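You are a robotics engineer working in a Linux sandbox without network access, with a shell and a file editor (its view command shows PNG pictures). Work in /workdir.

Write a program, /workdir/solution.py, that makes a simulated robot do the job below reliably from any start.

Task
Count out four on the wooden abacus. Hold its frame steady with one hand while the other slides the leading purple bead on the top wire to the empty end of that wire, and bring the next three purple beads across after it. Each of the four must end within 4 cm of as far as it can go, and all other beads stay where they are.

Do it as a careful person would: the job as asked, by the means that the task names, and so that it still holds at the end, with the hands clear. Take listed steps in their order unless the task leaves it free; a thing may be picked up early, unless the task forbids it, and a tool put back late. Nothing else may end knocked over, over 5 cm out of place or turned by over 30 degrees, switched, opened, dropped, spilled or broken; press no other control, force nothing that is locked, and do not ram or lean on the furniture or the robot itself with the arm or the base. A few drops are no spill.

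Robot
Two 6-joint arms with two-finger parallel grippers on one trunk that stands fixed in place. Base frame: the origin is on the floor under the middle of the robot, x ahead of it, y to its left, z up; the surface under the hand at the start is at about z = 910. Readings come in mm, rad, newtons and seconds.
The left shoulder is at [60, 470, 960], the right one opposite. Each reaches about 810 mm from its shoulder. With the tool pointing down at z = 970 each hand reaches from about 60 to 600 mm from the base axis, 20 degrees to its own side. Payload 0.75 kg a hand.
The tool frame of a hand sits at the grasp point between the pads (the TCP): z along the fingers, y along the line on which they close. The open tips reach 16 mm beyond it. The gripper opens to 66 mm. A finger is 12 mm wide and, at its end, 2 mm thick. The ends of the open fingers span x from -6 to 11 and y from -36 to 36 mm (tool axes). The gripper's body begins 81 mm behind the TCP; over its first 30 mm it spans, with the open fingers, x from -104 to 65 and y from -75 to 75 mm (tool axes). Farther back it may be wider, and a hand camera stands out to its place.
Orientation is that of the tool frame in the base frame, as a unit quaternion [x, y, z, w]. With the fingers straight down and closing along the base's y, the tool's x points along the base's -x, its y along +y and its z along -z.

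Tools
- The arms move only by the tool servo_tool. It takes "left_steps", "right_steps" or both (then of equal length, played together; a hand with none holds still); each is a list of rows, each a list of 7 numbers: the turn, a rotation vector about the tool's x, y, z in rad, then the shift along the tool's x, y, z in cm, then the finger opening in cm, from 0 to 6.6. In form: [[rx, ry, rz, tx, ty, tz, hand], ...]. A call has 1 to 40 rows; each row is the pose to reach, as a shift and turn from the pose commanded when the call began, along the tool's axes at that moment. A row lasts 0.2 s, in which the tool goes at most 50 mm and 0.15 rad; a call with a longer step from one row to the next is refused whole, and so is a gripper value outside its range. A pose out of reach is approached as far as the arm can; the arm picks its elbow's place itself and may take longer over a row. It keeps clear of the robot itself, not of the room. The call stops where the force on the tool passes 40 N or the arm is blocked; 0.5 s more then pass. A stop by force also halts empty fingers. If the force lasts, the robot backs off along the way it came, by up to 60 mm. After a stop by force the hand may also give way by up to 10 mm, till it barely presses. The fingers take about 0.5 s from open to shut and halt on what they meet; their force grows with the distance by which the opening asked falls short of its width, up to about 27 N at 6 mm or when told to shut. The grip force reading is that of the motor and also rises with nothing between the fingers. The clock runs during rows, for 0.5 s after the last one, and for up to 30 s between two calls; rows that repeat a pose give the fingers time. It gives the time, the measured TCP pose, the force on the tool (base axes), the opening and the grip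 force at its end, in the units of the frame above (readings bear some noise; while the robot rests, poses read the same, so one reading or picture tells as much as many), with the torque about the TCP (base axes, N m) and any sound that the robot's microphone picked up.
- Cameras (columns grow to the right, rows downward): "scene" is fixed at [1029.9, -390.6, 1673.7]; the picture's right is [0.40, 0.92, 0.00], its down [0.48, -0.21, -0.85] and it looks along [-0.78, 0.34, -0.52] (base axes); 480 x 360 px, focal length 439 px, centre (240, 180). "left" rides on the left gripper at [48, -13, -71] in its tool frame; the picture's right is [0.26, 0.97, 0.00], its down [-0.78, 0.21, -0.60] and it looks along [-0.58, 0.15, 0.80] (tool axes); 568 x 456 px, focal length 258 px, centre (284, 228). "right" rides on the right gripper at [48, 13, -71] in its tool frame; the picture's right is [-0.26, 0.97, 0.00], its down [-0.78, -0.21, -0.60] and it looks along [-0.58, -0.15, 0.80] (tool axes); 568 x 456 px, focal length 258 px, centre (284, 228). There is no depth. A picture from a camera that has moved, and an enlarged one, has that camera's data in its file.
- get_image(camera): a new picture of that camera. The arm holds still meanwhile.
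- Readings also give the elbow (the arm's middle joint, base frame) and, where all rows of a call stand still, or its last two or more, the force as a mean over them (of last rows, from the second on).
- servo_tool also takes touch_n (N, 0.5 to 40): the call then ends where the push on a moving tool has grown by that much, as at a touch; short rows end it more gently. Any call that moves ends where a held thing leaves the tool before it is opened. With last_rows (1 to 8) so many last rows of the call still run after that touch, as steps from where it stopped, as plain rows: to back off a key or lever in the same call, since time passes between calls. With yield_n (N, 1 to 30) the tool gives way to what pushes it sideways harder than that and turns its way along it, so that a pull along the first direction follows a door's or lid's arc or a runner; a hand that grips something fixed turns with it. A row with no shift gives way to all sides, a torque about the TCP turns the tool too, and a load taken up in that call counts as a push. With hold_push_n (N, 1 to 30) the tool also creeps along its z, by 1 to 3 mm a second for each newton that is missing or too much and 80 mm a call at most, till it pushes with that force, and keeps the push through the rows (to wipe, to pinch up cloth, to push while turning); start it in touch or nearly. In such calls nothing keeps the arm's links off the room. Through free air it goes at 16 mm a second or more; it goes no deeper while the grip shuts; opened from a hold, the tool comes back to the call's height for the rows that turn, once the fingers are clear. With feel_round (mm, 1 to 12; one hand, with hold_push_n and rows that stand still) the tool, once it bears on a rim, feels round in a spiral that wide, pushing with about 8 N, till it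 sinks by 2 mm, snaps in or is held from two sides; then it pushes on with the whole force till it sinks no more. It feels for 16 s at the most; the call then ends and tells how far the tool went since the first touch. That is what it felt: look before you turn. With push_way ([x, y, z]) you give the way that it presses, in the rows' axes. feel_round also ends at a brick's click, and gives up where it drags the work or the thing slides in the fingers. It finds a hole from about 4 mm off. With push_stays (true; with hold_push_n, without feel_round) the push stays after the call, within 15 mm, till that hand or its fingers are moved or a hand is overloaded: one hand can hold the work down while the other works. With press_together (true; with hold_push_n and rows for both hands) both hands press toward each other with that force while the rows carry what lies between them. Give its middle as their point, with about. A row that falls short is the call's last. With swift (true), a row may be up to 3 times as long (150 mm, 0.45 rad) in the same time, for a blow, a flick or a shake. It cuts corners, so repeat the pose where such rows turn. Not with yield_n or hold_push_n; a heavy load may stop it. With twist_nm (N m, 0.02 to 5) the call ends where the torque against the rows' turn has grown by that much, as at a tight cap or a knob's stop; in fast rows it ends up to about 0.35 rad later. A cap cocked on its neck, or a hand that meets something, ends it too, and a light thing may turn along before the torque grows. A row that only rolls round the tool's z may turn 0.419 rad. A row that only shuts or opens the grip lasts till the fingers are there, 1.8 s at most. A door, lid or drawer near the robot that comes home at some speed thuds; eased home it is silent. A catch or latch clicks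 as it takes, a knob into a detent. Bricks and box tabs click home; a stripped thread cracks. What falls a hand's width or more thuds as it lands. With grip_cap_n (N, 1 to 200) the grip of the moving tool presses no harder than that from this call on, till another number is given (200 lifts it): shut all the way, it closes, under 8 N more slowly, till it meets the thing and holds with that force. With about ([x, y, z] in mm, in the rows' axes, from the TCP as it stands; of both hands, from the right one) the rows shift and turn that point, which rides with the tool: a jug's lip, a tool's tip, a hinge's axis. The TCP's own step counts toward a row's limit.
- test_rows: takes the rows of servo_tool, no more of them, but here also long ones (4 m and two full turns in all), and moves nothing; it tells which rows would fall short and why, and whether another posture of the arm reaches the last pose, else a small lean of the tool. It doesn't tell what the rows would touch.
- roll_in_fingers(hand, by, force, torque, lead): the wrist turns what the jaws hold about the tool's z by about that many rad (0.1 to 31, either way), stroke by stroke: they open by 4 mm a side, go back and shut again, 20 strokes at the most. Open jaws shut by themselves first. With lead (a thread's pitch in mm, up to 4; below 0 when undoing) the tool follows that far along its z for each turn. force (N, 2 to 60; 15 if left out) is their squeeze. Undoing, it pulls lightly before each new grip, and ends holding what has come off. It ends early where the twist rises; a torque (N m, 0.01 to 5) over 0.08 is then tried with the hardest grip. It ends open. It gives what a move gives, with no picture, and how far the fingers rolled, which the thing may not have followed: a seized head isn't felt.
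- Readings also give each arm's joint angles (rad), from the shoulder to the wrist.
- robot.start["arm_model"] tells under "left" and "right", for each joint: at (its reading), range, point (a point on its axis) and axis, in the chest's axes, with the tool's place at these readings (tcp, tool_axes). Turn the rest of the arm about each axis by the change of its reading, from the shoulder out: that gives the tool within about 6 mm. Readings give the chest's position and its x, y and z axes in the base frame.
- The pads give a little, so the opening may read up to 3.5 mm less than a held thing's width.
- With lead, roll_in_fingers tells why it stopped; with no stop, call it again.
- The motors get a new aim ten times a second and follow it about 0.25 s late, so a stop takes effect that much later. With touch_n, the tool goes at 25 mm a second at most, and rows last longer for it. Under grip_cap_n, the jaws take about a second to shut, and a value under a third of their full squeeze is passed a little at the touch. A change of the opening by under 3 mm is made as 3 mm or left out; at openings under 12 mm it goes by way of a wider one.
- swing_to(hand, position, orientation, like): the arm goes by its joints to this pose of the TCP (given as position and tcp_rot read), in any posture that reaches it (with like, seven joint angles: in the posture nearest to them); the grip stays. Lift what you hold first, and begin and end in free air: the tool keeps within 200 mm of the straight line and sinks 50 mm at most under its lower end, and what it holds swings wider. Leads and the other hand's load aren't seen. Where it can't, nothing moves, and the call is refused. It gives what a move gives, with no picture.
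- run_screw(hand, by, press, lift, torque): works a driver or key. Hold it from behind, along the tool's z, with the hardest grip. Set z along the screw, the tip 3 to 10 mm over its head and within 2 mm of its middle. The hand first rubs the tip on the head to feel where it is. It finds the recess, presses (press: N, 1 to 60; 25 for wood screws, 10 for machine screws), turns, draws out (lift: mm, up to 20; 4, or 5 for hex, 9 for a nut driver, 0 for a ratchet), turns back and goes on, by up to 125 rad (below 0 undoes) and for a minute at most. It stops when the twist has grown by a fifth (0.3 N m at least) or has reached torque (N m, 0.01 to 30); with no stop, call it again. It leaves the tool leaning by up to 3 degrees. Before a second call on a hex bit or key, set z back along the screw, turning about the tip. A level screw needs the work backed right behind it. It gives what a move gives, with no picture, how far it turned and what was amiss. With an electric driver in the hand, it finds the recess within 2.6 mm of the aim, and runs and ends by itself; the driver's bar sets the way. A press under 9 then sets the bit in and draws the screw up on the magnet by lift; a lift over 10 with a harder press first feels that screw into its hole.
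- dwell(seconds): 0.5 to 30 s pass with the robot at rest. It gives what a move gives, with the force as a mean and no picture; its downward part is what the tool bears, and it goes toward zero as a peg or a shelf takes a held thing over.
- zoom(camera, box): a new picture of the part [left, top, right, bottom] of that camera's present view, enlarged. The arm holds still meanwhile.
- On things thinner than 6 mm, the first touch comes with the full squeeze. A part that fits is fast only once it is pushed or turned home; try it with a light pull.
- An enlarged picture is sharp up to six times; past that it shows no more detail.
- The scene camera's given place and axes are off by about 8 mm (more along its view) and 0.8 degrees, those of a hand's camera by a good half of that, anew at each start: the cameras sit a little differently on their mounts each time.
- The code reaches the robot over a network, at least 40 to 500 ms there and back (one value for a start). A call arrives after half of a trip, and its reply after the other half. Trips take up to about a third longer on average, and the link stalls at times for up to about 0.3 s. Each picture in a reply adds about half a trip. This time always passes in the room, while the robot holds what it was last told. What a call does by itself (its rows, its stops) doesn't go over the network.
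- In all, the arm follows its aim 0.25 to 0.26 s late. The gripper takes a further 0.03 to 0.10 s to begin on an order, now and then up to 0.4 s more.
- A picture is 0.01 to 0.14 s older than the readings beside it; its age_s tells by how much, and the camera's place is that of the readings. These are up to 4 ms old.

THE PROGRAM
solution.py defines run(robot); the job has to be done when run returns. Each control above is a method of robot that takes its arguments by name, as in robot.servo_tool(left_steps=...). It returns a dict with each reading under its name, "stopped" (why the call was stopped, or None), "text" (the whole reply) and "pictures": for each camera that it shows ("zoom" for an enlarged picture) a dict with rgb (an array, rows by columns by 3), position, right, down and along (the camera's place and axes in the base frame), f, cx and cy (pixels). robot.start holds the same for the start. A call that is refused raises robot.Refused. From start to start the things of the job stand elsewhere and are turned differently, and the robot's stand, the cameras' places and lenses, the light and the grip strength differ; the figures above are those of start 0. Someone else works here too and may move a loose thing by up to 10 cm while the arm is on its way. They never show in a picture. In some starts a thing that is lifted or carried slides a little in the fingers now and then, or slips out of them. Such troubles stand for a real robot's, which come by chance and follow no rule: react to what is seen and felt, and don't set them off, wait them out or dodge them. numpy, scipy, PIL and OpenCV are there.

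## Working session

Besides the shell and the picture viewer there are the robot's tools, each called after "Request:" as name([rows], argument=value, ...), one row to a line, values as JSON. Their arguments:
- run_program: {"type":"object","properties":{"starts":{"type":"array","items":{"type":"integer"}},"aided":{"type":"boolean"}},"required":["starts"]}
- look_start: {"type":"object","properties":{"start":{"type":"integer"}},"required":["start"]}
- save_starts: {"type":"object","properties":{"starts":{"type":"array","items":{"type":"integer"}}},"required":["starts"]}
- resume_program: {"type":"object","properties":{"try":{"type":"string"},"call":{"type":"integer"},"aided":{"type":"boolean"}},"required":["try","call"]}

Start 0 reads:
time: 0.0
left_position: [300.3, 470.2, 1157.9]
left_tcp_rot: [0.0, 1.0, -0.001, -0.004]
left_ft_force: [-0.2, 0.2, 0.7]
left_torque: [-0.01, 0.03, 0.02]
left_opening: 66.0
left_grasp_force: 0.0
left_joint angles: [-0.002, -0.337, 0.0, 1.585, 0.002, 1.901, -0.003]
left_elbow: [17.1, 470.0, 1263.1]
right_position: [300.3, -470.1, 1158.5]
right_tcp_rot: [0.002, 1.0, -0.001, -0.003]
right_ft_force: [-0.2, -0.5, 0.1]
right_torque: [-0.01, 0.0, 0.0]
right_opening: 66.0
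right_grasp_force: 0.1
right_joint angles: [0.0, -0.337, 0.0, 1.585, -0.002, 1.901, 0.002]
right_elbow: [17.0, -470.0, 1262.9]
chest position: [0.0, -0.1, 960.0]
chest axes: [[1.0, 0.0, 0.0], [0.0, 1.0, 0.0], [0.0, 0.0, 1.0]]
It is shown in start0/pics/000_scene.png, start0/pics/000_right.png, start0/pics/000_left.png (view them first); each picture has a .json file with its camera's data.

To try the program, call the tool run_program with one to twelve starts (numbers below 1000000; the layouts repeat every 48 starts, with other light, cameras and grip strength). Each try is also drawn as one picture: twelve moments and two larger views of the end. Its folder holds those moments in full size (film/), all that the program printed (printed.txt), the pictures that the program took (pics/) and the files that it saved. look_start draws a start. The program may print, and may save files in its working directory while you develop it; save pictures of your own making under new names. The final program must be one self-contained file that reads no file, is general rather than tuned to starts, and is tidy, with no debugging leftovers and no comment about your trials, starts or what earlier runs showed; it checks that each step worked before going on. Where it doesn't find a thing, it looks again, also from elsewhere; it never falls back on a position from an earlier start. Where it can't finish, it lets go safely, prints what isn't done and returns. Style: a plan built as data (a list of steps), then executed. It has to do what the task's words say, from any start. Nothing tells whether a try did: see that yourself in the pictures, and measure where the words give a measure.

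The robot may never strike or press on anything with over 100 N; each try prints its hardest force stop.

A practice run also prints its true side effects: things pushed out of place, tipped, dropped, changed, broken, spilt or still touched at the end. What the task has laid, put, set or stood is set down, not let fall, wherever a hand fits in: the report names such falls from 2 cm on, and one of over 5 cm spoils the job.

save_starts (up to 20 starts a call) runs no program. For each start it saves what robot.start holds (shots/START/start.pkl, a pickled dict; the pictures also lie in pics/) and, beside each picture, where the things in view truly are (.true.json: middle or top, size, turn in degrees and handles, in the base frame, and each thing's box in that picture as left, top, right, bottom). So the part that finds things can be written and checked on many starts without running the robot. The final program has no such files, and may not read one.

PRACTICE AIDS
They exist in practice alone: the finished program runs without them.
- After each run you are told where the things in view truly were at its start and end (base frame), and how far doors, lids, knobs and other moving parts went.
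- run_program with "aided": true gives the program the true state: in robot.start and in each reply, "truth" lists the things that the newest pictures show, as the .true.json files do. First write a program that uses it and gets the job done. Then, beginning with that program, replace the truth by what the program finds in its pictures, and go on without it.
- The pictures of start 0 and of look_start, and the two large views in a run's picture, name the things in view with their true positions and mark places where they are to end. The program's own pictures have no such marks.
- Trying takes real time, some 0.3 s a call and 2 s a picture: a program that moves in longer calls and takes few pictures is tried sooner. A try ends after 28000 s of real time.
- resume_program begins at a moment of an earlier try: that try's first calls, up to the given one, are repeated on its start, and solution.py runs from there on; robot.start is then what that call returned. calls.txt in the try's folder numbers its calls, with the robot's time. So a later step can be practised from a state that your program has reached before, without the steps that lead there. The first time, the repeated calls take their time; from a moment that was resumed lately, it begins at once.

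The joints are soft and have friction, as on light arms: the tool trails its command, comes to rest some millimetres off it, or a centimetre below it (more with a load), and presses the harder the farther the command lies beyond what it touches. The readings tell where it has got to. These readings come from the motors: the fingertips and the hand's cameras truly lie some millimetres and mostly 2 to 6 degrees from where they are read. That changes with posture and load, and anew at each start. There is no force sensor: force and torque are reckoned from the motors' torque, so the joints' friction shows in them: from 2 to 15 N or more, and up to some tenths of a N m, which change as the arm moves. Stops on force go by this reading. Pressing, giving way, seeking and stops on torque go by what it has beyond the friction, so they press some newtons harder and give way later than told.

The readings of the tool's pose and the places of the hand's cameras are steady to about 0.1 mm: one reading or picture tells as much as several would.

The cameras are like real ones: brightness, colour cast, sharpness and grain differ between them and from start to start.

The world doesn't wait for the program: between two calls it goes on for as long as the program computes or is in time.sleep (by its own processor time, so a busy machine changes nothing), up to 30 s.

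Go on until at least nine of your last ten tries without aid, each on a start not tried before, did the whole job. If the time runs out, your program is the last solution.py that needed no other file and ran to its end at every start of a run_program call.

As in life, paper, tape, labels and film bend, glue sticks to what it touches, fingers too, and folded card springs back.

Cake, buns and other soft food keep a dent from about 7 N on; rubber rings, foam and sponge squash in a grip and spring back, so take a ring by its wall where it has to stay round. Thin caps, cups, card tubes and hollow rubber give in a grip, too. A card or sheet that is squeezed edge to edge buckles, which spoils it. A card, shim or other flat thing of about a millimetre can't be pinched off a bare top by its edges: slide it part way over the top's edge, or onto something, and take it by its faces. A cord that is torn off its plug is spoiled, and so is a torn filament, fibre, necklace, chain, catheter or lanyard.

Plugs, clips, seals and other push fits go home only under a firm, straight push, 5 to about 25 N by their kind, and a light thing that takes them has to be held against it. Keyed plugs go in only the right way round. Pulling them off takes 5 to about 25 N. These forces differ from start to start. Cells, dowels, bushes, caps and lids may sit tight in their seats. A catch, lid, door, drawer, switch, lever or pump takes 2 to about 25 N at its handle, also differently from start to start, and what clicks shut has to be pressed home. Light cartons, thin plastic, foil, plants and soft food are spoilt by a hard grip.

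```bash
cd /workdir; ls -laR . | head -50; cat start0/pics/*.json; nproc; python3 -V; python3 -c "import cv2, scipy, numpy; print(cv2.__version__, scipy.__version__, numpy.__version__)"
```

```text
.:
total 16
drwxr-xr-x  4 agent agent 4096 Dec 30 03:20 .
drwxr-xr-x 22 root  root  4096 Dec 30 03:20 ..
drwxr-xr-x  2 agent agent 4096 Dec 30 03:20 pics
drwxr-xr-x  3 agent agent 4096 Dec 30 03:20 start0

./pics:
total 8
drwxr-xr-x 2 agent agent 4096 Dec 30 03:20 .
drwxr-xr-x 4 agent agent 4096 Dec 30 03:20 ..

./start0:
total 12
drwxr-xr-x 3 agent agent 4096 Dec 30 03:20 .
drwxr-xr-x 4 agent agent 4096 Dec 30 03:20 ..
drwxr-xr-x 2 agent agent 4096 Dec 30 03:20 pics

./start0/pics:
total 976
drwxr-xr-x 2 agent agent   4096 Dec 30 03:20 .
drwxr-xr-x 3 agent agent   4096 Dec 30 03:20 ..
-rw-r--r-- 1 agent agent    197 Jan  1  1970 000_left.json
-rw-r--r-- 1 agent agent 347772 Jan  1  1970 000_left.png
-rw-r--r-- 1 agent agent    197 Jan  1  1970 000_right.json
-rw-r--r-- 1 agent agent 308750 Jan  1  1970 000_right.png
-rw-r--r-- 1 agent agent    196 Jan  1  1970 000_scene.json
-rw-r--r-- 1 agent agent 317599 Jan  1  1970 000_scene.png
{"position": [251.8, 457.6, 1229.3], "right": [-0.2565, 0.9666, -0.0008], "down": [0.7801, 0.2075, 0.5903], "along": [0.5707, 0.1507, -0.8072], "f": 257.6, "cx": 284.0, "cy": 228.0, "age_s": 0.025}{"position": [252.8, -457.3, 1230.4], "right": [0.258, 0.9661, -0.0036], "down": [0.7789, -0.2058, 0.5924], "along": [0.5716, -0.1557, -0.8056], "f": 257.6, "cx": 284.0, "cy": 228.0, "age_s": 0.03}{"position": [1029.9, -390.6, 1673.7], "right": [0.3959, 0.9183, 0.0], "down": [0.479, -0.2065, -0.8532], "along": [-0.7835, 0.3378, -0.5216], "f": 438.9, "cx": 240.0, "cy": 180.0, "age_s": 0.043}2
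Python 3.13.15
4.12.0 1.16.1 2.3.5
```

View /workdir/start0/pics/000_scene.png

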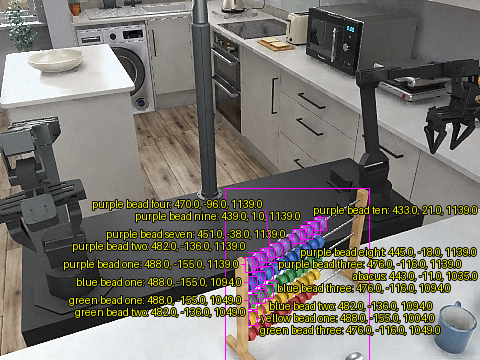

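View /workdir/start0/pics/000_right.png

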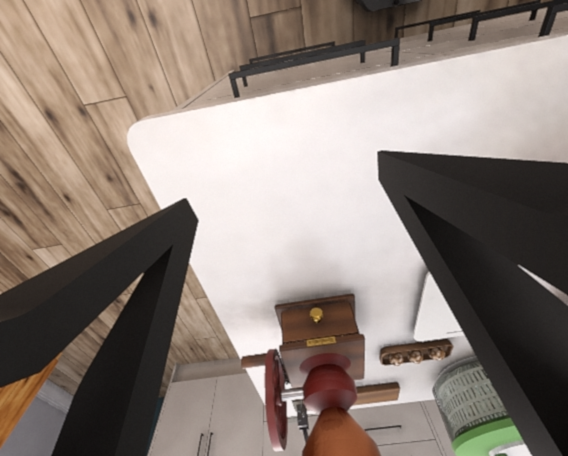

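View /workdir/start0/pics/000_left.png

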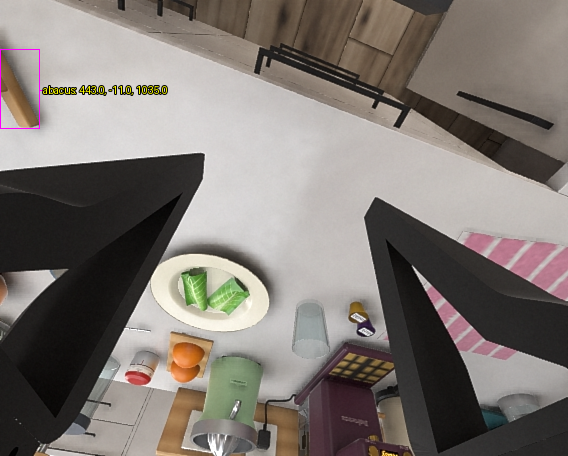

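Request:
save_starts(starts=[0,1,2,3,4,5,6,7,8,9,10,11,12,13,14,15,16,17,18,19])

```text
shots/0: start.pkl, pics/000_scene.true.json, pics/000_right.true.json, pics/000_left.true.json
shots/1: start.pkl, pics/000_scene.true.json, pics/000_right.true.json, pics/000_left.true.json
shots/2: start.pkl, pics/000_scene.true.json, pics/000_right.true.json, pics/000_left.true.json
shots/3: start.pkl, pics/000_scene.true.json, pics/000_right.true.json, pics/000_left.true.json
shots/4: start.pkl, pics/000_scene.true.json, pics/000_right.true.json, pics/000_left.true.json
shots/5: start.pkl, pics/000_scene.true.json, pics/000_right.true.json, pics/000_left.true.json
shots/6: start.pkl, pics/000_scene.true.json, pics/000_right.true.json, pics/000_left.true.json
shots/7: start.pkl, pics/000_scene.true.json, pics/000_right.true.json, pics/000_left.true.json
shots/8: start.pkl, pics/000_scene.true.json, pics/000_right.true.json, pics/000_left.true.json
shots/9: start.pkl, pics/000_scene.true.json, pics/000_right.true.json, pics/000_left.true.json
shots/10: start.pkl, pics/000_scene.true.json, pics/000_right.true.json, pics/000_left.true.json
shots/11: start.pkl, pics/000_scene.true.json, pics/000_right.true.json, pics/000_left.true.json
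shots/12: start.pkl, pics/000_scene.true.json, pics/000_right.true.json, pics/000_left.true.json
shots/13: start.pkl, pics/000_scene.true.json, pics/000_right.true.json, pics/000_left.true.json
shots/14: start.pkl, pics/000_scene.true.json, pics/000_right.true.json, pics/000_left.true.json
shots/15: start.pkl, pics/000_scene.true.json, pics/000_right.true.json, pics/000_left.true.json
shots/16: start.pkl, pics/000_scene.true.json, pics/000_right.true.json, pics/000_left.true.json
shots/17: start.pkl, pics/000_scene.true.json, pics/000_right.true.json, pics/000_left.true.json
shots/18: start.pkl, pics/000_scene.true.json, pics/000_right.true.json, pics/000_left.true.json
shots/19: start.pkl, pics/000_scene.true.json, pics/000_right.true.json, pics/000_left.true.json
```

Request:
look_start(start=1)

```text
time: 0.0
left_position: [300.5, 470.4, 1157.9]
left_tcp_rot: [0.0, 1.0, -0.001, -0.004]
left_ft_force: [-0.1, -0.3, 0.0]
left_torque: [0.02, -0.05, -0.01]
left_opening: 66.0
left_grasp_force: 0.1
left_joint angles: [-0.002, -0.335, 0.0, 1.585, 0.002, 1.901, -0.003]
left_elbow: [17.9, 470.2, 1263.0]
right_position: [300.5, -470.3, 1158.6]
right_tcp_rot: [-0.001, 1.0, -0.001, -0.003]
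right_ft_force: [0.1, 0.2, -0.6]
right_torque: [0.03, -0.01, 0.01]
right_opening: 66.0
right_grasp_force: 0.1
right_joint angles: [0.0, -0.337, 0.0, 1.583, -0.002, 1.901, -0.003]
right_elbow: [16.8, -470.0, 1263.1]
chest position: [-0.1, -0.1, 959.9]
chest axes: [[1.0, 0.0, 0.0], [0.0, 1.0, 0.0], [0.0, 0.0, 1.0]]
pictures: runs/002_start1/pics/000_scene.png, runs/002_start1/pics/000_right.png, runs/002_start1/pics/000_left.png
```

Request:
save_starts(starts=[20,21,22,23,24,25,26,27,28,29,30,31,32,33,34,35,36,37,38,39])

```text
shots/20: start.pkl, pics/000_scene.true.json, pics/000_right.true.json, pics/000_left.true.json
shots/21: start.pkl, pics/000_scene.true.json, pics/000_right.true.json, pics/000_left.true.json
shots/22: start.pkl, pics/000_scene.true.json, pics/000_right.true.json, pics/000_left.true.json
shots/23: start.pkl, pics/000_scene.true.json, pics/000_right.true.json, pics/000_left.true.json
shots/24: start.pkl, pics/000_scene.true.json, pics/000_right.true.json, pics/000_left.true.json
shots/25: start.pkl, pics/000_scene.true.json, pics/000_right.true.json, pics/000_left.true.json
shots/26: start.pkl, pics/000_scene.true.json, pics/000_right.true.json, pics/000_left.true.json
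shots/27: start.pkl, pics/000_scene.true.json, pics/000_right.true.json, pics/000_left.true.json
shots/28: start.pkl, pics/000_scene.true.json, pics/000_right.true.json, pics/000_left.true.json
shots/29: start.pkl, pics/000_scene.true.json, pics/000_right.true.json, pics/000_left.true.json
shots/30: start.pkl, pics/000_scene.true.json, pics/000_right.true.json, pics/000_left.true.json
shots/31: start.pkl, pics/000_scene.true.json, pics/000_right.true.json, pics/000_left.true.json
shots/32: start.pkl, pics/000_scene.true.json, pics/000_right.true.json, pics/000_left.true.json
shots/33: start.pkl, pics/000_scene.true.json, pics/000_right.true.json, pics/000_left.true.json
shots/34: start.pkl, pics/000_scene.true.json, pics/000_right.true.json, pics/000_left.true.json
shots/35: start.pkl, pics/000_scene.true.json, pics/000_right.true.json, pics/000_left.true.json
shots/36: start.pkl, pics/000_scene.true.json, pics/000_right.true.json, pics/000_left.true.json
shots/37: start.pkl, pics/000_scene.true.json, pics/000_right.true.json, pics/000_left.true.json
shots/38: start.pkl, pics/000_scene.true.json, pics/000_right.true.json, pics/000_left.true.json
shots/39: start.pkl, pics/000_scene.true.json, pics/000_right.true.json, pics/000_left.true.json
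```

Request:
save_starts(starts=[40,41,42,43,44,45,46,47])

```text
shots/40: start.pkl, pics/000_scene.true.json, pics/000_right.true.json, pics/000_left.true.json
shots/41: start.pkl, pics/000_scene.true.json, pics/000_right.true.json, pics/000_left.true.json
shots/42: start.pkl, pics/000_scene.true.json, pics/000_right.true.json, pics/000_left.true.json
shots/43: start.pkl, pics/000_scene.true.json, pics/000_right.true.json, pics/000_left.true.json
shots/44: start.pkl, pics/000_scene.true.json, pics/000_right.true.json, pics/000_left.true.json
shots/45: start.pkl, pics/000_scene.true.json, pics/000_right.true.json, pics/000_left.true.json
shots/46: start.pkl, pics/000_scene.true.json, pics/000_right.true.json, pics/000_left.true.json
shots/47: start.pkl, pics/000_scene.true.json, pics/000_right.true.json, pics/000_left.true.json
```

```bash
cd /workdir; ls -R shots/0; cat shots/0/pics/000_scene.true.json; echo; cat shots/0/pics/000_left.true.json; python3 -c "
import pickle,pprint
d=pickle.load(open('shots/0/start.pkl','rb'))
for k,v in d.items():
    if k=='pictures':
        print({a:{x:(y.shape if hasattr(y,'shape') and x=='rgb' else y) for x,y in b.items()} for a,b in v.items()})
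    else: print(k,repr(v))
"
```

```text
shots/0:
pics
start.pkl

shots/0/pics:
000_left.json
000_left.png
000_left.true.json
000_right.json
000_right.png
000_right.true.json
000_scene.json
000_scene.png
000_scene.true.json
{"time_s": 0.0, "things": [{"name": "abacus", "centre": [443.0, -11.0, 1035.0], "size": [356.0, 100.0, 250.0], "yaw": 107.0, "tilt": 0, "foot_top_z": [910.0, 1160.0], "box": [225, 188, 369, 360]}, {"name": "purple bead ten", "centre": [433.0, 21.0, 1139.0], "handles": [[433.0, 21.0, 1139.0]], "moves": "slides", "axis": [-0.3, 0.95, 0.0], "now": 0.0, "shut_open": [0.0, 116.0], "box": [314, 217, 326, 230]}, {"name": "purple bead nine", "centre": [439.0, 1.0, 1139.0], "handles": [[439.0, 1.0, 1139.0]], "moves": "slides", "axis": [-0.3, 0.95, 0.0], "now": 0.0, "shut_open": [0.0, 116.0], "box": [307, 221, 320, 234]}, {"name": "purple bead eight", "centre": [445.0, -18.0, 1139.0], "handles": [[445.0, -18.0, 1139.0]], "moves": "slides", "axis": [-0.3, 0.95, 0.0], "now": 0.0, "shut_open": [0.0, 116.0], "box": [300, 225, 312, 239]}, {"name": "purple bead seven", "centre": [451.0, -38.0, 1139.0], "handles": [[451.0, -38.0, 1139.0]], "moves": "slides", "axis": [-0.3, 0.95, 0.0], "now": 0.0, "shut_open": [0.0, 116.0], "box": [292, 229, 305, 243]}, {"name": "purple bead one", "centre": [488.0, -155.0, 1139.0], "handles": [[488.0, -155.0, 1139.0]], "moves": "slides", "axis": [-0.3, 0.95, 0.0], "now": 0.0, "shut_open": [0.0, 116.0], "box": [245, 257, 257, 272]}, {"name": "blue bead one", "centre": [488.0, -155.0, 1094.0], "handles": [[488.0, -155.0, 1094.0]], "moves": "slides", "axis": [-0.3, 0.95, 0.0], "now": 0.0, "shut_open": [0.0, 116.0], "box": [248, 276, 257, 291]}, {"name": "purple bead two", "centre": [482.0, -136.0, 1139.0], "handles": [[482.0, -136.0, 1139.0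]], "moves": "slides", "axis": [-0.3, 0.95, 0.0], "now": 0.0, "shut_open": [0.0, 116.0], "box": [252, 252, 266, 267]}, {"name": "green bead one", "centre": [488.0, -155.0, 1049.0], "handles": [[488.0, -155.0, 1049.0]], "moves": "slides", "axis": [-0.3, 0.95, 0.0], "now": 0.0, "shut_open": [0.0, 116.0], "box": [248, 294, 257, 309]}, {"name": "blue bead two", "centre": [482.0, -136.0, 1094.0], "handles": [[482.0, -136.0, 1094.0]], "moves": "slides", "axis": [-0.3, 0.95, 0.0], "now": 0.0, "shut_open": [0.0, 116.0], "box": [252, 271, 265, 286]}, {"name": "purple bead three", "centre": [476.0, -116.0, 1139.0], "handles": [[476.0, -116.0, 1139.0]], "moves": "slides", "axis": [-0.3, 0.95, 0.0], "now": 0.0, "shut_open": [0.0, 116.0], "box": [260, 248, 274, 262]}, {"name": "green bead two", "centre": [482.0, -136.0, 1049.0], "handles": [[482.0, -136.0, 1049.0]], "moves": "slides", "axis": [-0.3, 0.95, 0.0], "now": 0.0, "shut_open": [0.0, 116.0], "box": [252, 289, 265, 303]}, {"name": "yellow bead one", "centre": [488.0, -155.0, 1004.0], "handles": [[488.0, -155.0, 1004.0]], "moves": "slides", "axis": [-0.3, 0.95, 0.0], "now": 0.0, "shut_open": [0.0, 116.0], "box": [248, 311, 257, 325]}, {"name": "blue bead three", "centre": [476.0, -116.0, 1094.0], "handles": [[476.0, -116.0, 1094.0]], "moves": "slides", "axis": [-0.3, 0.95, 0.0], "now": 0.0, "shut_open": [0.0, 116.0], "box": [260, 266, 273, 280]}, {"name": "green bead three", "centre": [476.0, -116.0, 1049.0], "handles": [[476.0, -116.0, 1049.0]], "moves": "slides", "axis": [-0.3, 0.95, 0.0], "now": 0.0, "shut_open": [0.0, 116.0], "box": [260, 284, 273, 298]}, {"name": "purple bead four", "centre": [470.0, -96.0, 1139.0], "handles": [[470.0, -96.0, 1139.0]], "moves": "slides", "axis": [-0.3, 0.95, 0.0], "now": 0.0, "shut_open":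 [0.0, 116.0], "box": [269, 243, 282, 257]}]}
{"time_s": 0.0, "things": [{"name": "abacus", "centre": [443.0, -11.0, 1035.0], "size": [356.0, 100.0, 250.0], "yaw": 107.0, "tilt": 0, "foot_top_z": [910.0, 1160.0], "box": [0, 49, 39, 128]}, {"name": "purple bead ten", "centre": [433.0, 21.0, 1139.0], "handles": [[433.0, 21.0, 1139.0]], "moves": "slides", "axis": [-0.3, 0.95, 0.0], "now": 0.0, "shut_open": [0.0, 116.0]}, {"name": "purple bead nine", "centre": [439.0, 1.0, 1139.0], "handles": [[439.0, 1.0, 1139.0]], "moves": "slides", "axis": [-0.3, 0.95, 0.0], "now": 0.0, "shut_open": [0.0, 116.0]}, {"name": "purple bead eight", "centre": [445.0, -18.0, 1139.0], "handles": [[445.0, -18.0, 1139.0]], "moves": "slides", "axis": [-0.3, 0.95, 0.0], "now": 0.0, "shut_open": [0.0, 116.0]}, {"name": "purple bead seven", "centre": [451.0, -38.0, 1139.0], "handles": [[451.0, -38.0, 1139.0]], "moves": "slides", "axis": [-0.3, 0.95, 0.0], "now": 0.0, "shut_open": [0.0, 116.0]}, {"name": "purple bead one", "centre": [488.0, -155.0, 1139.0], "handles": [[488.0, -155.0, 1139.0]], "moves": "slides", "axis": [-0.3, 0.95, 0.0], "now": 0.0, "shut_open": [0.0, 116.0]}, {"name": "blue bead one", "centre": [488.0, -155.0, 1094.0], "handles": [[488.0, -155.0, 1094.0]], "moves": "slides", "axis": [-0.3, 0.95, 0.0], "now": 0.0, "shut_open": [0.0, 116.0]}, {"name": "purple bead two", "centre": [482.0, -136.0, 1139.0], "handles": [[482.0, -136.0, 1139.0]], "moves": "slides", "axis": [-0.3, 0.95, 0.0], "now": 0.0, "shut_open": [0.0, 116.0]}, {"name": "green bead one", "centre": [488.0, -155.0, 1049.0], "handles": [[488.0, -155.0, 1049.0]], "moves": "slides", "axis": [-0.3, 0.95, 0.0], "now": 0.0, "shut_open": [0.0, 116.0]}, {"name": "blue bead two", "centre": [482.0, -136.0, 1094.0], "handles": [[482.0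, -136.0, 1094.0]], "moves": "slides", "axis": [-0.3, 0.95, 0.0], "now": 0.0, "shut_open": [0.0, 116.0]}, {"name": "purple bead three", "centre": [476.0, -116.0, 1139.0], "handles": [[476.0, -116.0, 1139.0]], "moves": "slides", "axis": [-0.3, 0.95, 0.0], "now": 0.0, "shut_open": [0.0, 116.0]}, {"name": "green bead two", "centre": [482.0, -136.0, 1049.0], "handles": [[482.0, -136.0, 1049.0]], "moves": "slides", "axis": [-0.3, 0.95, 0.0], "now": 0.0, "shut_open": [0.0, 116.0]}, {"name": "yellow bead one", "centre": [488.0, -155.0, 1004.0], "handles": [[488.0, -155.0, 1004.0]], "moves": "slides", "axis": [-0.3, 0.95, 0.0], "now": 0.0, "shut_open": [0.0, 116.0]}, {"name": "blue bead three", "centre": [476.0, -116.0, 1094.0], "handles": [[476.0, -116.0, 1094.0]], "moves": "slides", "axis": [-0.3, 0.95, 0.0], "now": 0.0, "shut_open": [0.0, 116.0]}, {"name": "green bead three", "centre": [476.0, -116.0, 1049.0], "handles": [[476.0, -116.0, 1049.0]], "moves": "slides", "axis": [-0.3, 0.95, 0.0], "now": 0.0, "shut_open": [0.0, 116.0]}, {"name": "purple bead four", "centre": [470.0, -96.0, 1139.0], "handles": [[470.0, -96.0, 1139.0]], "moves": "slides", "axis": [-0.3, 0.95, 0.0], "now": 0.0, "shut_open": [0.0, 116.0]}]}stopped None
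text 'time: 0.0\nleft_position: [300.3, 470.2, 1157.9]\nleft_tcp_rot: [0.0, 1.0, -0.001, -0.004]\nleft_ft_force: [-0.2, 0.2, 0.7]\nleft_torque: [-0.01, 0.03, 0.02]\nleft_opening: 66.0\nleft_grasp_force: 0.0\nleft_joint angles: [-0.002, -0.337, 0.0, 1.585, 0.002, 1.901, -0.003]\nleft_elbow: [17.1, 470.0, 1263.1]\nright_position: [300.3, -470.1, 1158.5]\nright_tcp_rot: [0.002, 1.0, -0.001, -0.003]\nright_ft_force: [-0.2, -0.5, 0.1]\nright_torque: [-0.01, 0.0, 0.0]\nright_opening: 66.0\nright_grasp_force: 0.1\nright_joint angles: [0.0, -0.337, 0.0, 1.585, -0.002, 1.901, 0.002]\nright_elbow: [17.0, -470.0, 1262.9]\nchest position: [0.0, -0.1, 960.0]\nchest axes: [[1.0, 0.0, 0.0], [0.0, 1.0, 0.0], [0.0, 0.0, 1.0]]'
time 0.0
left_position [300.3, 470.2, 1157.9]
left_tcp_rot [0.0, 1.0, -0.001, -0.004]
left_ft_force [-0.2, 0.2, 0.7]
left_torque [-0.01, 0.03, 0.02]
left_opening 66.0
left_grasp_force 0.0
left_joint angles [-0.002, -0.337, 0.0, 1.585, 0.002, 1.901, -0.003]
left_elbow [17.1, 470.0, 1263.1]
right_position [300.3, -470.1, 1158.5]
right_tcp_rot [0.002, 1.0, -0.001, -0.003]
right_ft_force [-0.2, -0.5, 0.1]
right_torque [-0.01, 0.0, 0.0]
right_opening 66.0
right_grasp_force 0.1
right_joint angles [0.0, -0.337, 0.0, 1.585, -0.002, 1.901, 0.002]
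right_elbow [17.0, -470.0, 1262.9]
chest position [0.0, -0.1, 960.0]
chest axes [[1.0, 0.0, 0.0], [0.0, 1.0, 0.0], [0.0, 0.0, 1.0]]
{'scene': {'position': array([1029.9, -390.6, 1673.7]), 'right': array([0.3959, 0.9183, 0.    ]), 'down': array([ 0.479 , -0.2065, -0.8532]), 'along': array([-0.7835,  0.3378, -0.5216]), 'f': 438.9, 'cx': 240.0, 'cy': 180.0, 'age_s': 0.043, 'rgb': (360, 480, 3)}, 'right': {'position': array([ 252.8, -457.3, 1230.4]), 'right': array([ 0.258 ,  0.9661, -0.0036]), 'down': array([ 0.7789, -0.2058,  0.5924]), 'along': array([ 0.5716, -0.1557, -0.8056]), 'f': 257.6, 'cx': 284.0, 'cy': 228.0, 'age_s': 0.03, 'rgb': (456, 568, 3)}, 'left': {'position': array([ 251.8,  457.6, 1229.3]), 'right': array([-2.565e-01,  9.666e-01, -8.000e-04]), 'down': array([0.7801, 0.2075, 0.5903]), 'along': array([ 0.5707,  0.1507, -0.8072]), 'f': 257.6, 'cx': 284.0, 'cy': 228.0, 'age_s': 0.025, 'rgb': (456, 568, 3)}}
arm_model {'left': {'at': [-0.00244, -0.33598, 0.0, 1.58528, 0.00175, 1.90049, -0.00297], 'range': [[-3.05433, 3.05433], [-1.81514, 1.22173], [0.0, 0.0], [0.03491, 3.10669], [-3.05433, 3.05433], [-1.8326, 2.19911], [-3.05433, 3.05433]], 'point': [[60.0, 470.0, -48.0], [60.0, 470.0, 0.0], [60.0, 470.0, 0.0], [17.3, 469.9, 302.9], [207.0, 470.4, 366.1], [301.9, 470.6, 397.7], [301.1, 470.4, 292.9]], 'axis': [[0.0, 0.0, -1.0], [-0.0024, 1.0, 0.0], [0.0, 0.0, 0.0], [-0.0024, 1.0, 0.0], [-0.9488, -0.0023, -0.316], [-0.0019, 1.0, -0.0017], [0.0082, 0.0017, 1.0]], 'slides': [False, False, False, False, False, False, False], 'tcp': [300.4, 470.3, 197.9], 'tool_axes': [[-1.0, 0.0004, 0.0074], [0.0004, 1.0, -0.0017], [-0.0074, -0.0017, -1.0]]}, 'right': {'at': [0.00035, -0.33702, 0.0, 1.58424, -0.00105, 1.90119, 0.00209], 'range': [[-3.05433, 3.05433], [-1.81514, 1.22173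], [0.0, 0.0], [0.03491, 3.10669], [-3.05433, 3.05433], [-1.8326, 2.19911], [-3.05433, 3.05433]], 'point': [[60.0, -470.0, -48.1], [60.0, -470.0, 0.0], [60.0, -470.0, 0.0], [17.0, -470.0, 302.8], [206.6, -469.9, 366.4], [301.4, -469.9, 398.2], [300.7, -470.0, 293.5]], 'axis': [[0.0, 0.0, 1.0], [-0.0004, 1.0, 0.0], [0.0, 0.0, 0.0], [-0.0004, 1.0, 0.0], [0.9481, 0.0004, 0.318], [-0.0001, 1.0, -0.001], [-0.0067, -0.001, -1.0]], 'slides': [False, False, False, False, False, False, False], 'tcp': [300.1, -470.1, 198.5], 'tool_axes': [[-1.0, 0.0029, 0.0059], [0.0029, 1.0, -0.001], [-0.006, -0.001, -1.0]]}}
```

```bash
cd /workdir; python3 -c "
import json,pickle,numpy as np
for s in range(48):
    t=json.load(open(f'shots/{s}/pics/000_scene.true.json'))['things']
    d=pickle.load(open(f'shots/{s}/start.pkl','rb'))
    a=[x for x in t if x['name']=='abacus']
    p=[x for x in t if x['name']=='purple bead ten']
    o=[x['name'] for x in t if 'bead' not in x['name'] and x['name']!='abacus']
    print(s,a and (a[0]['centre'],a[0]['size'],a[0]['yaw'],a[0]['box']),p and (p[0]['centre'],p[0]['axis'],p[0]['shut_open']),o, d['pictures']['scene']['position'], d['left_position'])
"
python3 -c "
from PIL import Image,ImageDraw
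for k in range(4):
    W=Image.new('RGB',(480*4,360*3))
    for i in range(12):
        s=k*12+i
        im=Image.open(f'/workdir/shots/{s}/pics/000_scene.png').convert('RGB');ImageDraw.Draw(im).text((5,5),str(s),fill='red')
        W.paste(im,(480*(i%4),360*(i//4)))
    W.save(f'/tmp/m{k}.png')
"
```

```text
0 ([443.0, -11.0, 1035.0], [356.0, 100.0, 250.0], 107.0, [225, 188, 369, 360]) ([433.0, 21.0, 1139.0], [-0.3, 0.95, 0.0], [0.0, 116.0]) [] [1029.9 -390.6 1673.7] [300.3, 470.2, 1157.9]
1 ([436.0, -72.0, 1035.0], [356.0, 100.0, 250.0], 106.0, [72, 211, 244, 324]) ([427.0, -40.0, 1139.0], [-0.27, 0.96, 0.0], [0.0, 116.0]) [] [1039.7  337.  1688.5] [300.5, 470.4, 1157.9]
2 ([451.0, -37.0, 1035.0], [356.0, 100.0, 250.0], 100.0, [153, 207, 318, 332]) ([445.0, -4.0, 1139.0], [-0.17, 0.99, 0.0], [0.0, 116.0]) [] [1117.2  -63.  1711.9] [300.5, 469.8, 1157.9]
3 ([440.0, 71.0, 1035.0], [356.0, 100.0, 250.0], -90.0, [226, 206, 391, 333]) ([440.0, 38.0, 1139.0], [0.0, -1.0, 0.0], [0.0, 116.0]) [] [1080.5 -243.1 1685.1] [300.6, 470.2, 1157.5]
4 ([450.0, 125.0, 1035.0], [356.0, 100.0, 250.0], -106.0, [208, 151, 368, 300]) ([441.0, 93.0, 1139.0], [-0.27, -0.96, 0.0], [0.0, 116.0]) [] [ 790.9 -364.1 1925.7] [300.4, 470.3, 1158.0]
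5 ([443.0, 67.0, 1035.0], [356.0, 100.0, 250.0], -70.0, [155, 212, 328, 330]) ([455.0, 36.0, 1139.0], [0.35, -0.94, 0.0], [0.0, 116.0]) [] [1137.1  230.  1659. ] [300.5, 470.5, 1158.5]
6 ([460.0, -21.0, 1035.0], [356.0, 100.0, 250.0], -56.0, [123, 195, 278, 320]) ([479.0, -49.0, 1139.0], [0.56, -0.83, 0.0], [0.0, 116.0]) [] [ 968.7  148.2 1926.7] [300.3, 470.1, 1157.9]
7 ([498.0, 74.0, 1035.0], [356.0, 100.0, 250.0], -95.0, [121, 207, 293, 360]) ([495.0, 41.0, 1139.0], [-0.08, -1.0, 0.0], [0.0, 116.0]) [] [1019.3  391.7 1764.3] [300.4, 470.5, 1158.1]
8 ([437.0, -85.0, 1035.0], [356.0, 100.0, 250.0], 88.0, [128, 215, 270, 308]) ([438.0, -52.0, 1139.0], [0.04, 1.0, 0.0], [0.0, 116.0]) [] [1241.2  120.1 2086.7] [300.5, 470.2, 1157.6]
9 ([487.0, 117.0, 1035.0], [356.0, 100.0, 250.0], -80.0, [198, 221, 371, 324]) ([493.0, 84.0, 1139.0], [0.17, -0.99, 0.0], [0.0, 116.0]) [] [1089.8   69.2 1820.8] [300.2, 469.9, 1157.7]
10 ([472.0, 73.0, 1035.0], [356.0, 100.0, 250.0], -79.0, [210, 199, 366, 323]) ([479.0, 40.0, 1139.0], [0.2, -0.98, 0.0], [0.0, 116.0]) [] [1035.5 -109.3 1856.1] [300.4, 469.7, 1157.8]
11 ([492.0, 54.0, 1035.0], [356.0, 100.0, 250.0], 87.0, [146, 218, 314, 338]) ([494.0, 87.0, 1139.0], [0.05, 1.0, 0.0], [0.0, 116.0]) [] [ 979.2  214.2 1889.2] [300.4, 470.5, 1157.6]
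12 ([438.0, -1.0, 1035.0], [356.0, 100.0, 250.0], 90.0, [139, 212, 302, 311]) ([438.0, 32.0, 1139.0], [0.01, 1.0, 0.0], [0.0, 116.0]) [] [ 978.9  124.7 1850.8] [300.6, 470.3, 1158.0]
13 ([419.0, 79.0, 1035.0], [356.0, 100.0, 250.0], -67.0, [199, 197, 345, 312]) ([432.0, 48.0, 1139.0], [0.39, -0.92, 0.0], [0.0, 116.0]) [] [ 906.6    3.5 1937.2] [300.1, 469.8, 1157.9]
14 ([401.0, -26.0, 1035.0], [356.0, 100.0, 250.0], 69.0, [121, 186, 249, 360]) ([413.0, 5.0, 1139.0], [0.37, 0.93, 0.0], [0.0, 116.0]) [] [1018.   393.4 1666.7] [300.6, 470.0, 1158.1]
15 ([449.0, 52.0, 1035.0], [356.0, 100.0, 250.0], -91.0, [221, 201, 379, 321]) ([448.0, 19.0, 1139.0], [-0.02, -1.0, 0.0], [0.0, 116.0]) [] [ 990.5 -245.1 1816.6] [300.4, 469.9, 1158.7]
16 ([481.0, 101.0, 1035.0], [356.0, 100.0, 250.0], -92.0, [303, 157, 443, 342]) ([480.0, 68.0, 1139.0], [-0.04, -1.0, 0.0], [0.0, 116.0]) [] [ 826.5 -668.6 1656.8] [300.3, 469.9, 1157.7]
17 ([502.0, -10.0, 1035.0], [356.0, 100.0, 250.0], 88.0, [164, 107, 251, 205]) ([503.0, 23.0, 1139.0], [0.03, 1.0, 0.0], [0.0, 116.0]) [] [ -86.8  941.6 1911.3] [300.1, 469.7, 1158.4]
18 ([451.0, 33.0, 1035.0], [356.0, 100.0, 250.0], 104.0, [207, 201, 356, 349]) ([443.0, 65.0, 1139.0], [-0.25, 0.97, 0.0], [0.0, 116.0]) ['juice glass', 'mild coffee capsule'] [1120.5 -202.  1670.1] [300.4, 470.3, 1158.7]
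19 ([440.0, 13.0, 1035.0], [356.0, 100.0, 250.0], -85.0, [182, 140, 272, 243]) ([443.0, -20.0, 1139.0], [0.09, -1.0, 0.0], [0.0, 116.0]) [] [-286.6  905.3 1816.8] [300.1, 470.2, 1158.2]
20 ([451.0, 84.0, 1035.0], [356.0, 100.0, 250.0], -97.0, [179, 226, 344, 338]) ([447.0, 51.0, 1139.0], [-0.13, -0.99, 0.0], [0.0, 116.0]) [] [ 919.7  118.9 1916.4] [300.5, 470.0, 1157.8]
21 ([434.0, -80.0, 1035.0], [356.0, 100.0, 250.0], 75.0, [175, 81, 272, 218]) ([443.0, -48.0, 1139.0], [0.26, 0.97, 0.0], [0.0, 116.0]) [] [  88.6  645.3 1801.5] [300.7, 469.7, 1158.0]
22 ([448.0, -35.0, 1035.0], [356.0, 100.0, 250.0], 87.0, [118, 183, 297, 360]) ([450.0, -2.0, 1139.0], [0.06, 1.0, 0.0], [0.0, 116.0]) [] [ 942.2 -355.4 1810. ] [300.5, 470.5, 1158.1]
23 ([480.0, -23.0, 1035.0], [356.0, 100.0, 250.0], 118.0, [124, 190, 292, 334]) ([464.0, 7.0, 1139.0], [-0.46, 0.89, 0.0], [0.0, 116.0]) [] [1183.   103.5 1661.1] [300.2, 469.9, 1158.2]
24 ([503.0, -14.0, 1035.0], [356.0, 100.0, 250.0], 109.0, [102, 220, 279, 317]) ([492.0, 18.0, 1139.0], [-0.33, 0.94, 0.0], [0.0, 116.0]) [] [1033.4  251.  1845.4] [300.4, 469.8, 1157.6]
25 ([512.0, 34.0, 1035.0], [356.0, 100.0, 250.0], -111.0, [198, 205, 372, 308]) ([500.0, 3.0, 1139.0], [-0.36, -0.93, 0.0], [0.0, 116.0]) [] [1031.5 -177.8 1880.7] [300.2, 469.6, 1158.1]
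26 ([449.0, 39.0, 1035.0], [356.0, 100.0, 250.0], -89.0, [151, 230, 319, 326]) ([450.0, 6.0, 1139.0], [0.02, -1.0, 0.0], [0.0, 116.0]) [] [ 910.5  135.9 1917.1] [300.4, 470.2, 1158.2]
27 ([465.0, 98.0, 1035.0], [356.0, 100.0, 250.0], -95.0, [178, 196, 343, 360]) ([462.0, 65.0, 1139.0], [-0.08, -1.0, 0.0], [0.0, 116.0]) [] [ 904.8  401.1 1835. ] [300.1, 469.7, 1157.9]
28 ([540.0, -59.0, 1035.0], [356.0, 100.0, 250.0], 92.0, [71, 224, 244, 357]) ([539.0, -26.0, 1139.0], [-0.03, 1.0, 0.0], [0.0, 116.0]) [] [1054.   313.6 1838.5] [300.5, 470.0, 1158.0]
29 ([453.0, -14.0, 1035.0], [356.0, 100.0, 250.0], 76.0, [174, 221, 340, 310]) ([461.0, 19.0, 1139.0], [0.24, 0.97, 0.0], [0.0, 116.0]) [] [ 980.9 -129.4 1885.6] [300.3, 469.8, 1157.8]
30 ([466.0, -88.0, 1035.0], [356.0, 100.0, 250.0], 100.0, [112, 229, 277, 311]) ([460.0, -55.0, 1139.0], [-0.17, 0.98, 0.0], [0.0, 116.0]) [] [ 931.    74.6 1929.4] [300.2, 469.5, 1157.9]
31 ([467.0, 58.0, 1035.0], [356.0, 100.0, 250.0], -74.0, [233, 193, 378, 357]) ([476.0, 26.0, 1139.0], [0.27, -0.96, 0.0], [0.0, 116.0]) [] [1092.5 -333.2 1704.2] [300.4, 469.9, 1158.1]
32 ([392.0, -15.0, 1035.0], [356.0, 100.0, 250.0], -111.0, [211, 160, 391, 311]) ([380.0, -46.0, 1139.0], [-0.36, -0.93, 0.0], [0.0, 116.0]) [] [ 662.6 -476.6 1895.9] [300.6, 469.7, 1157.6]
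33 ([464.0, -77.0, 1035.0], [356.0, 100.0, 250.0], 101.0, [60, 151, 220, 316]) ([458.0, -44.0, 1139.0], [-0.19, 0.98, 0.0], [0.0, 116.0]) [] [ 848.1  580.3 1738.3] [300.4, 470.1, 1158.3]
34 ([510.0, 38.0, 1035.0], [356.0, 100.0, 250.0], -96.0, [252, 191, 432, 354]) ([507.0, 5.0, 1139.0], [-0.1, -0.99, 0.0], [0.0, 116.0]) [] [1015.6 -505.1 1695.1] [300.6, 469.6, 1158.1]
35 ([470.0, -77.0, 1035.0], [356.0, 100.0, 250.0], 84.0, [228, 136, 322, 223]) ([474.0, -44.0, 1139.0], [0.11, 0.99, 0.0], [0.0, 116.0]) [] [-250.5 -840.3 1919.6] [300.1, 470.3, 1157.7]
36 ([464.0, 41.0, 1035.0], [356.0, 100.0, 250.0], -83.0, [183, 225, 342, 311]) ([468.0, 8.0, 1139.0], [0.12, -0.99, 0.0], [0.0, 116.0]) [] [ 904.8  -16.  1956.8] [299.9, 470.4, 1158.7]
37 ([501.0, -9.0, 1035.0], [356.0, 100.0, 250.0], 68.0, [152, 203, 307, 347]) ([514.0, 22.0, 1139.0], [0.38, 0.92, 0.0], [0.0, 116.0]) [] [1123.1   54.5 1831.6] [300.3, 470.4, 1157.8]
38 ([498.0, 67.0, 1035.0], [356.0, 100.0, 250.0], -89.0, [259, 186, 425, 340]) ([499.0, 34.0, 1139.0], [0.02, -1.0, 0.0], [0.0, 116.0]) [] [ 972.2 -404.7 1806.3] [300.3, 469.6, 1158.5]
39 ([388.0, 20.0, 1035.0], [356.0, 100.0, 250.0], 94.0, [196, 148, 290, 259]) ([386.0, 53.0, 1139.0], [-0.06, 1.0, 0.0], [0.0, 116.0]) [] [-282.4 -926.6 1843.9] [300.3, 470.1, 1158.4]
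40 ([462.0, -42.0, 1035.0], [356.0, 100.0, 250.0], 78.0, [163, 222, 335, 319]) ([469.0, -9.0, 1139.0], [0.21, 0.98, 0.0], [0.0, 116.0]) [] [1066.3 -145.  1803.9] [300.5, 469.7, 1158.0]
41 ([475.0, -44.0, 1035.0], [356.0, 100.0, 250.0], 76.0, [188, 174, 310, 298]) ([483.0, -12.0, 1139.0], [0.25, 0.97, 0.0], [0.0, 116.0]) [] [ 919.2 -536.5 2233. ] [300.5, 470.2, 1158.7]
42 ([392.0, -21.0, 1035.0], [356.0, 100.0, 250.0], -95.0, [163, 207, 303, 288]) ([389.0, -54.0, 1139.0], [-0.08, -1.0, 0.0], [0.0, 116.0]) [] [1059.7   61.2 2209.6] [300.0, 470.6, 1158.3]
43 ([520.0, 103.0, 1035.0], [356.0, 100.0, 250.0], -180.0, [288, 172, 415, 360]) ([487.0, 103.0, 1139.0], [-1.0, -0.01, 0.0], [0.0, 116.0]) ['juice glass', 'lettuce leaf', 'salad plate', 'lettuce leaf', 'cutlery drawer'] [1104.4 -332.3 1742. ] [300.6, 469.7, 1157.9]
44 ([431.0, 128.0, 1035.0], [356.0, 100.0, 250.0], -88.0, [242, 201, 403, 317]) ([432.0, 95.0, 1139.0], [0.03, -1.0, 0.0], [0.0, 116.0]) [] [ 999.  -206.5 1804.9] [300.1, 470.5, 1158.5]
45 ([504.0, 5.0, 1035.0], [356.0, 100.0, 250.0], -103.0, [115, 170, 230, 360]) ([497.0, -28.0, 1139.0], [-0.22, -0.98, 0.0], [0.0, 116.0]) [] [ 273.1  802.1 1653.2] [300.4, 469.7, 1158.5]
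46 ([462.0, -65.0, 1035.0], [356.0, 100.0, 250.0], 77.0, [135, 213, 299, 306]) ([469.0, -32.0, 1139.0], [0.22, 0.98, 0.0], [0.0, 116.0]) [] [ 946.5  -39.3 1928.9] [300.3, 470.0, 1157.8]
47 ([440.0, -63.0, 1035.0], [356.0, 100.0, 250.0], 92.0, [146, 217, 308, 304]) ([439.0, -30.0, 1139.0], [-0.04, 1.0, 0.0], [0.0, 116.0]) [] [ 858.2  -82.2 1954.6] [300.4, 470.5, 1158.2]
```

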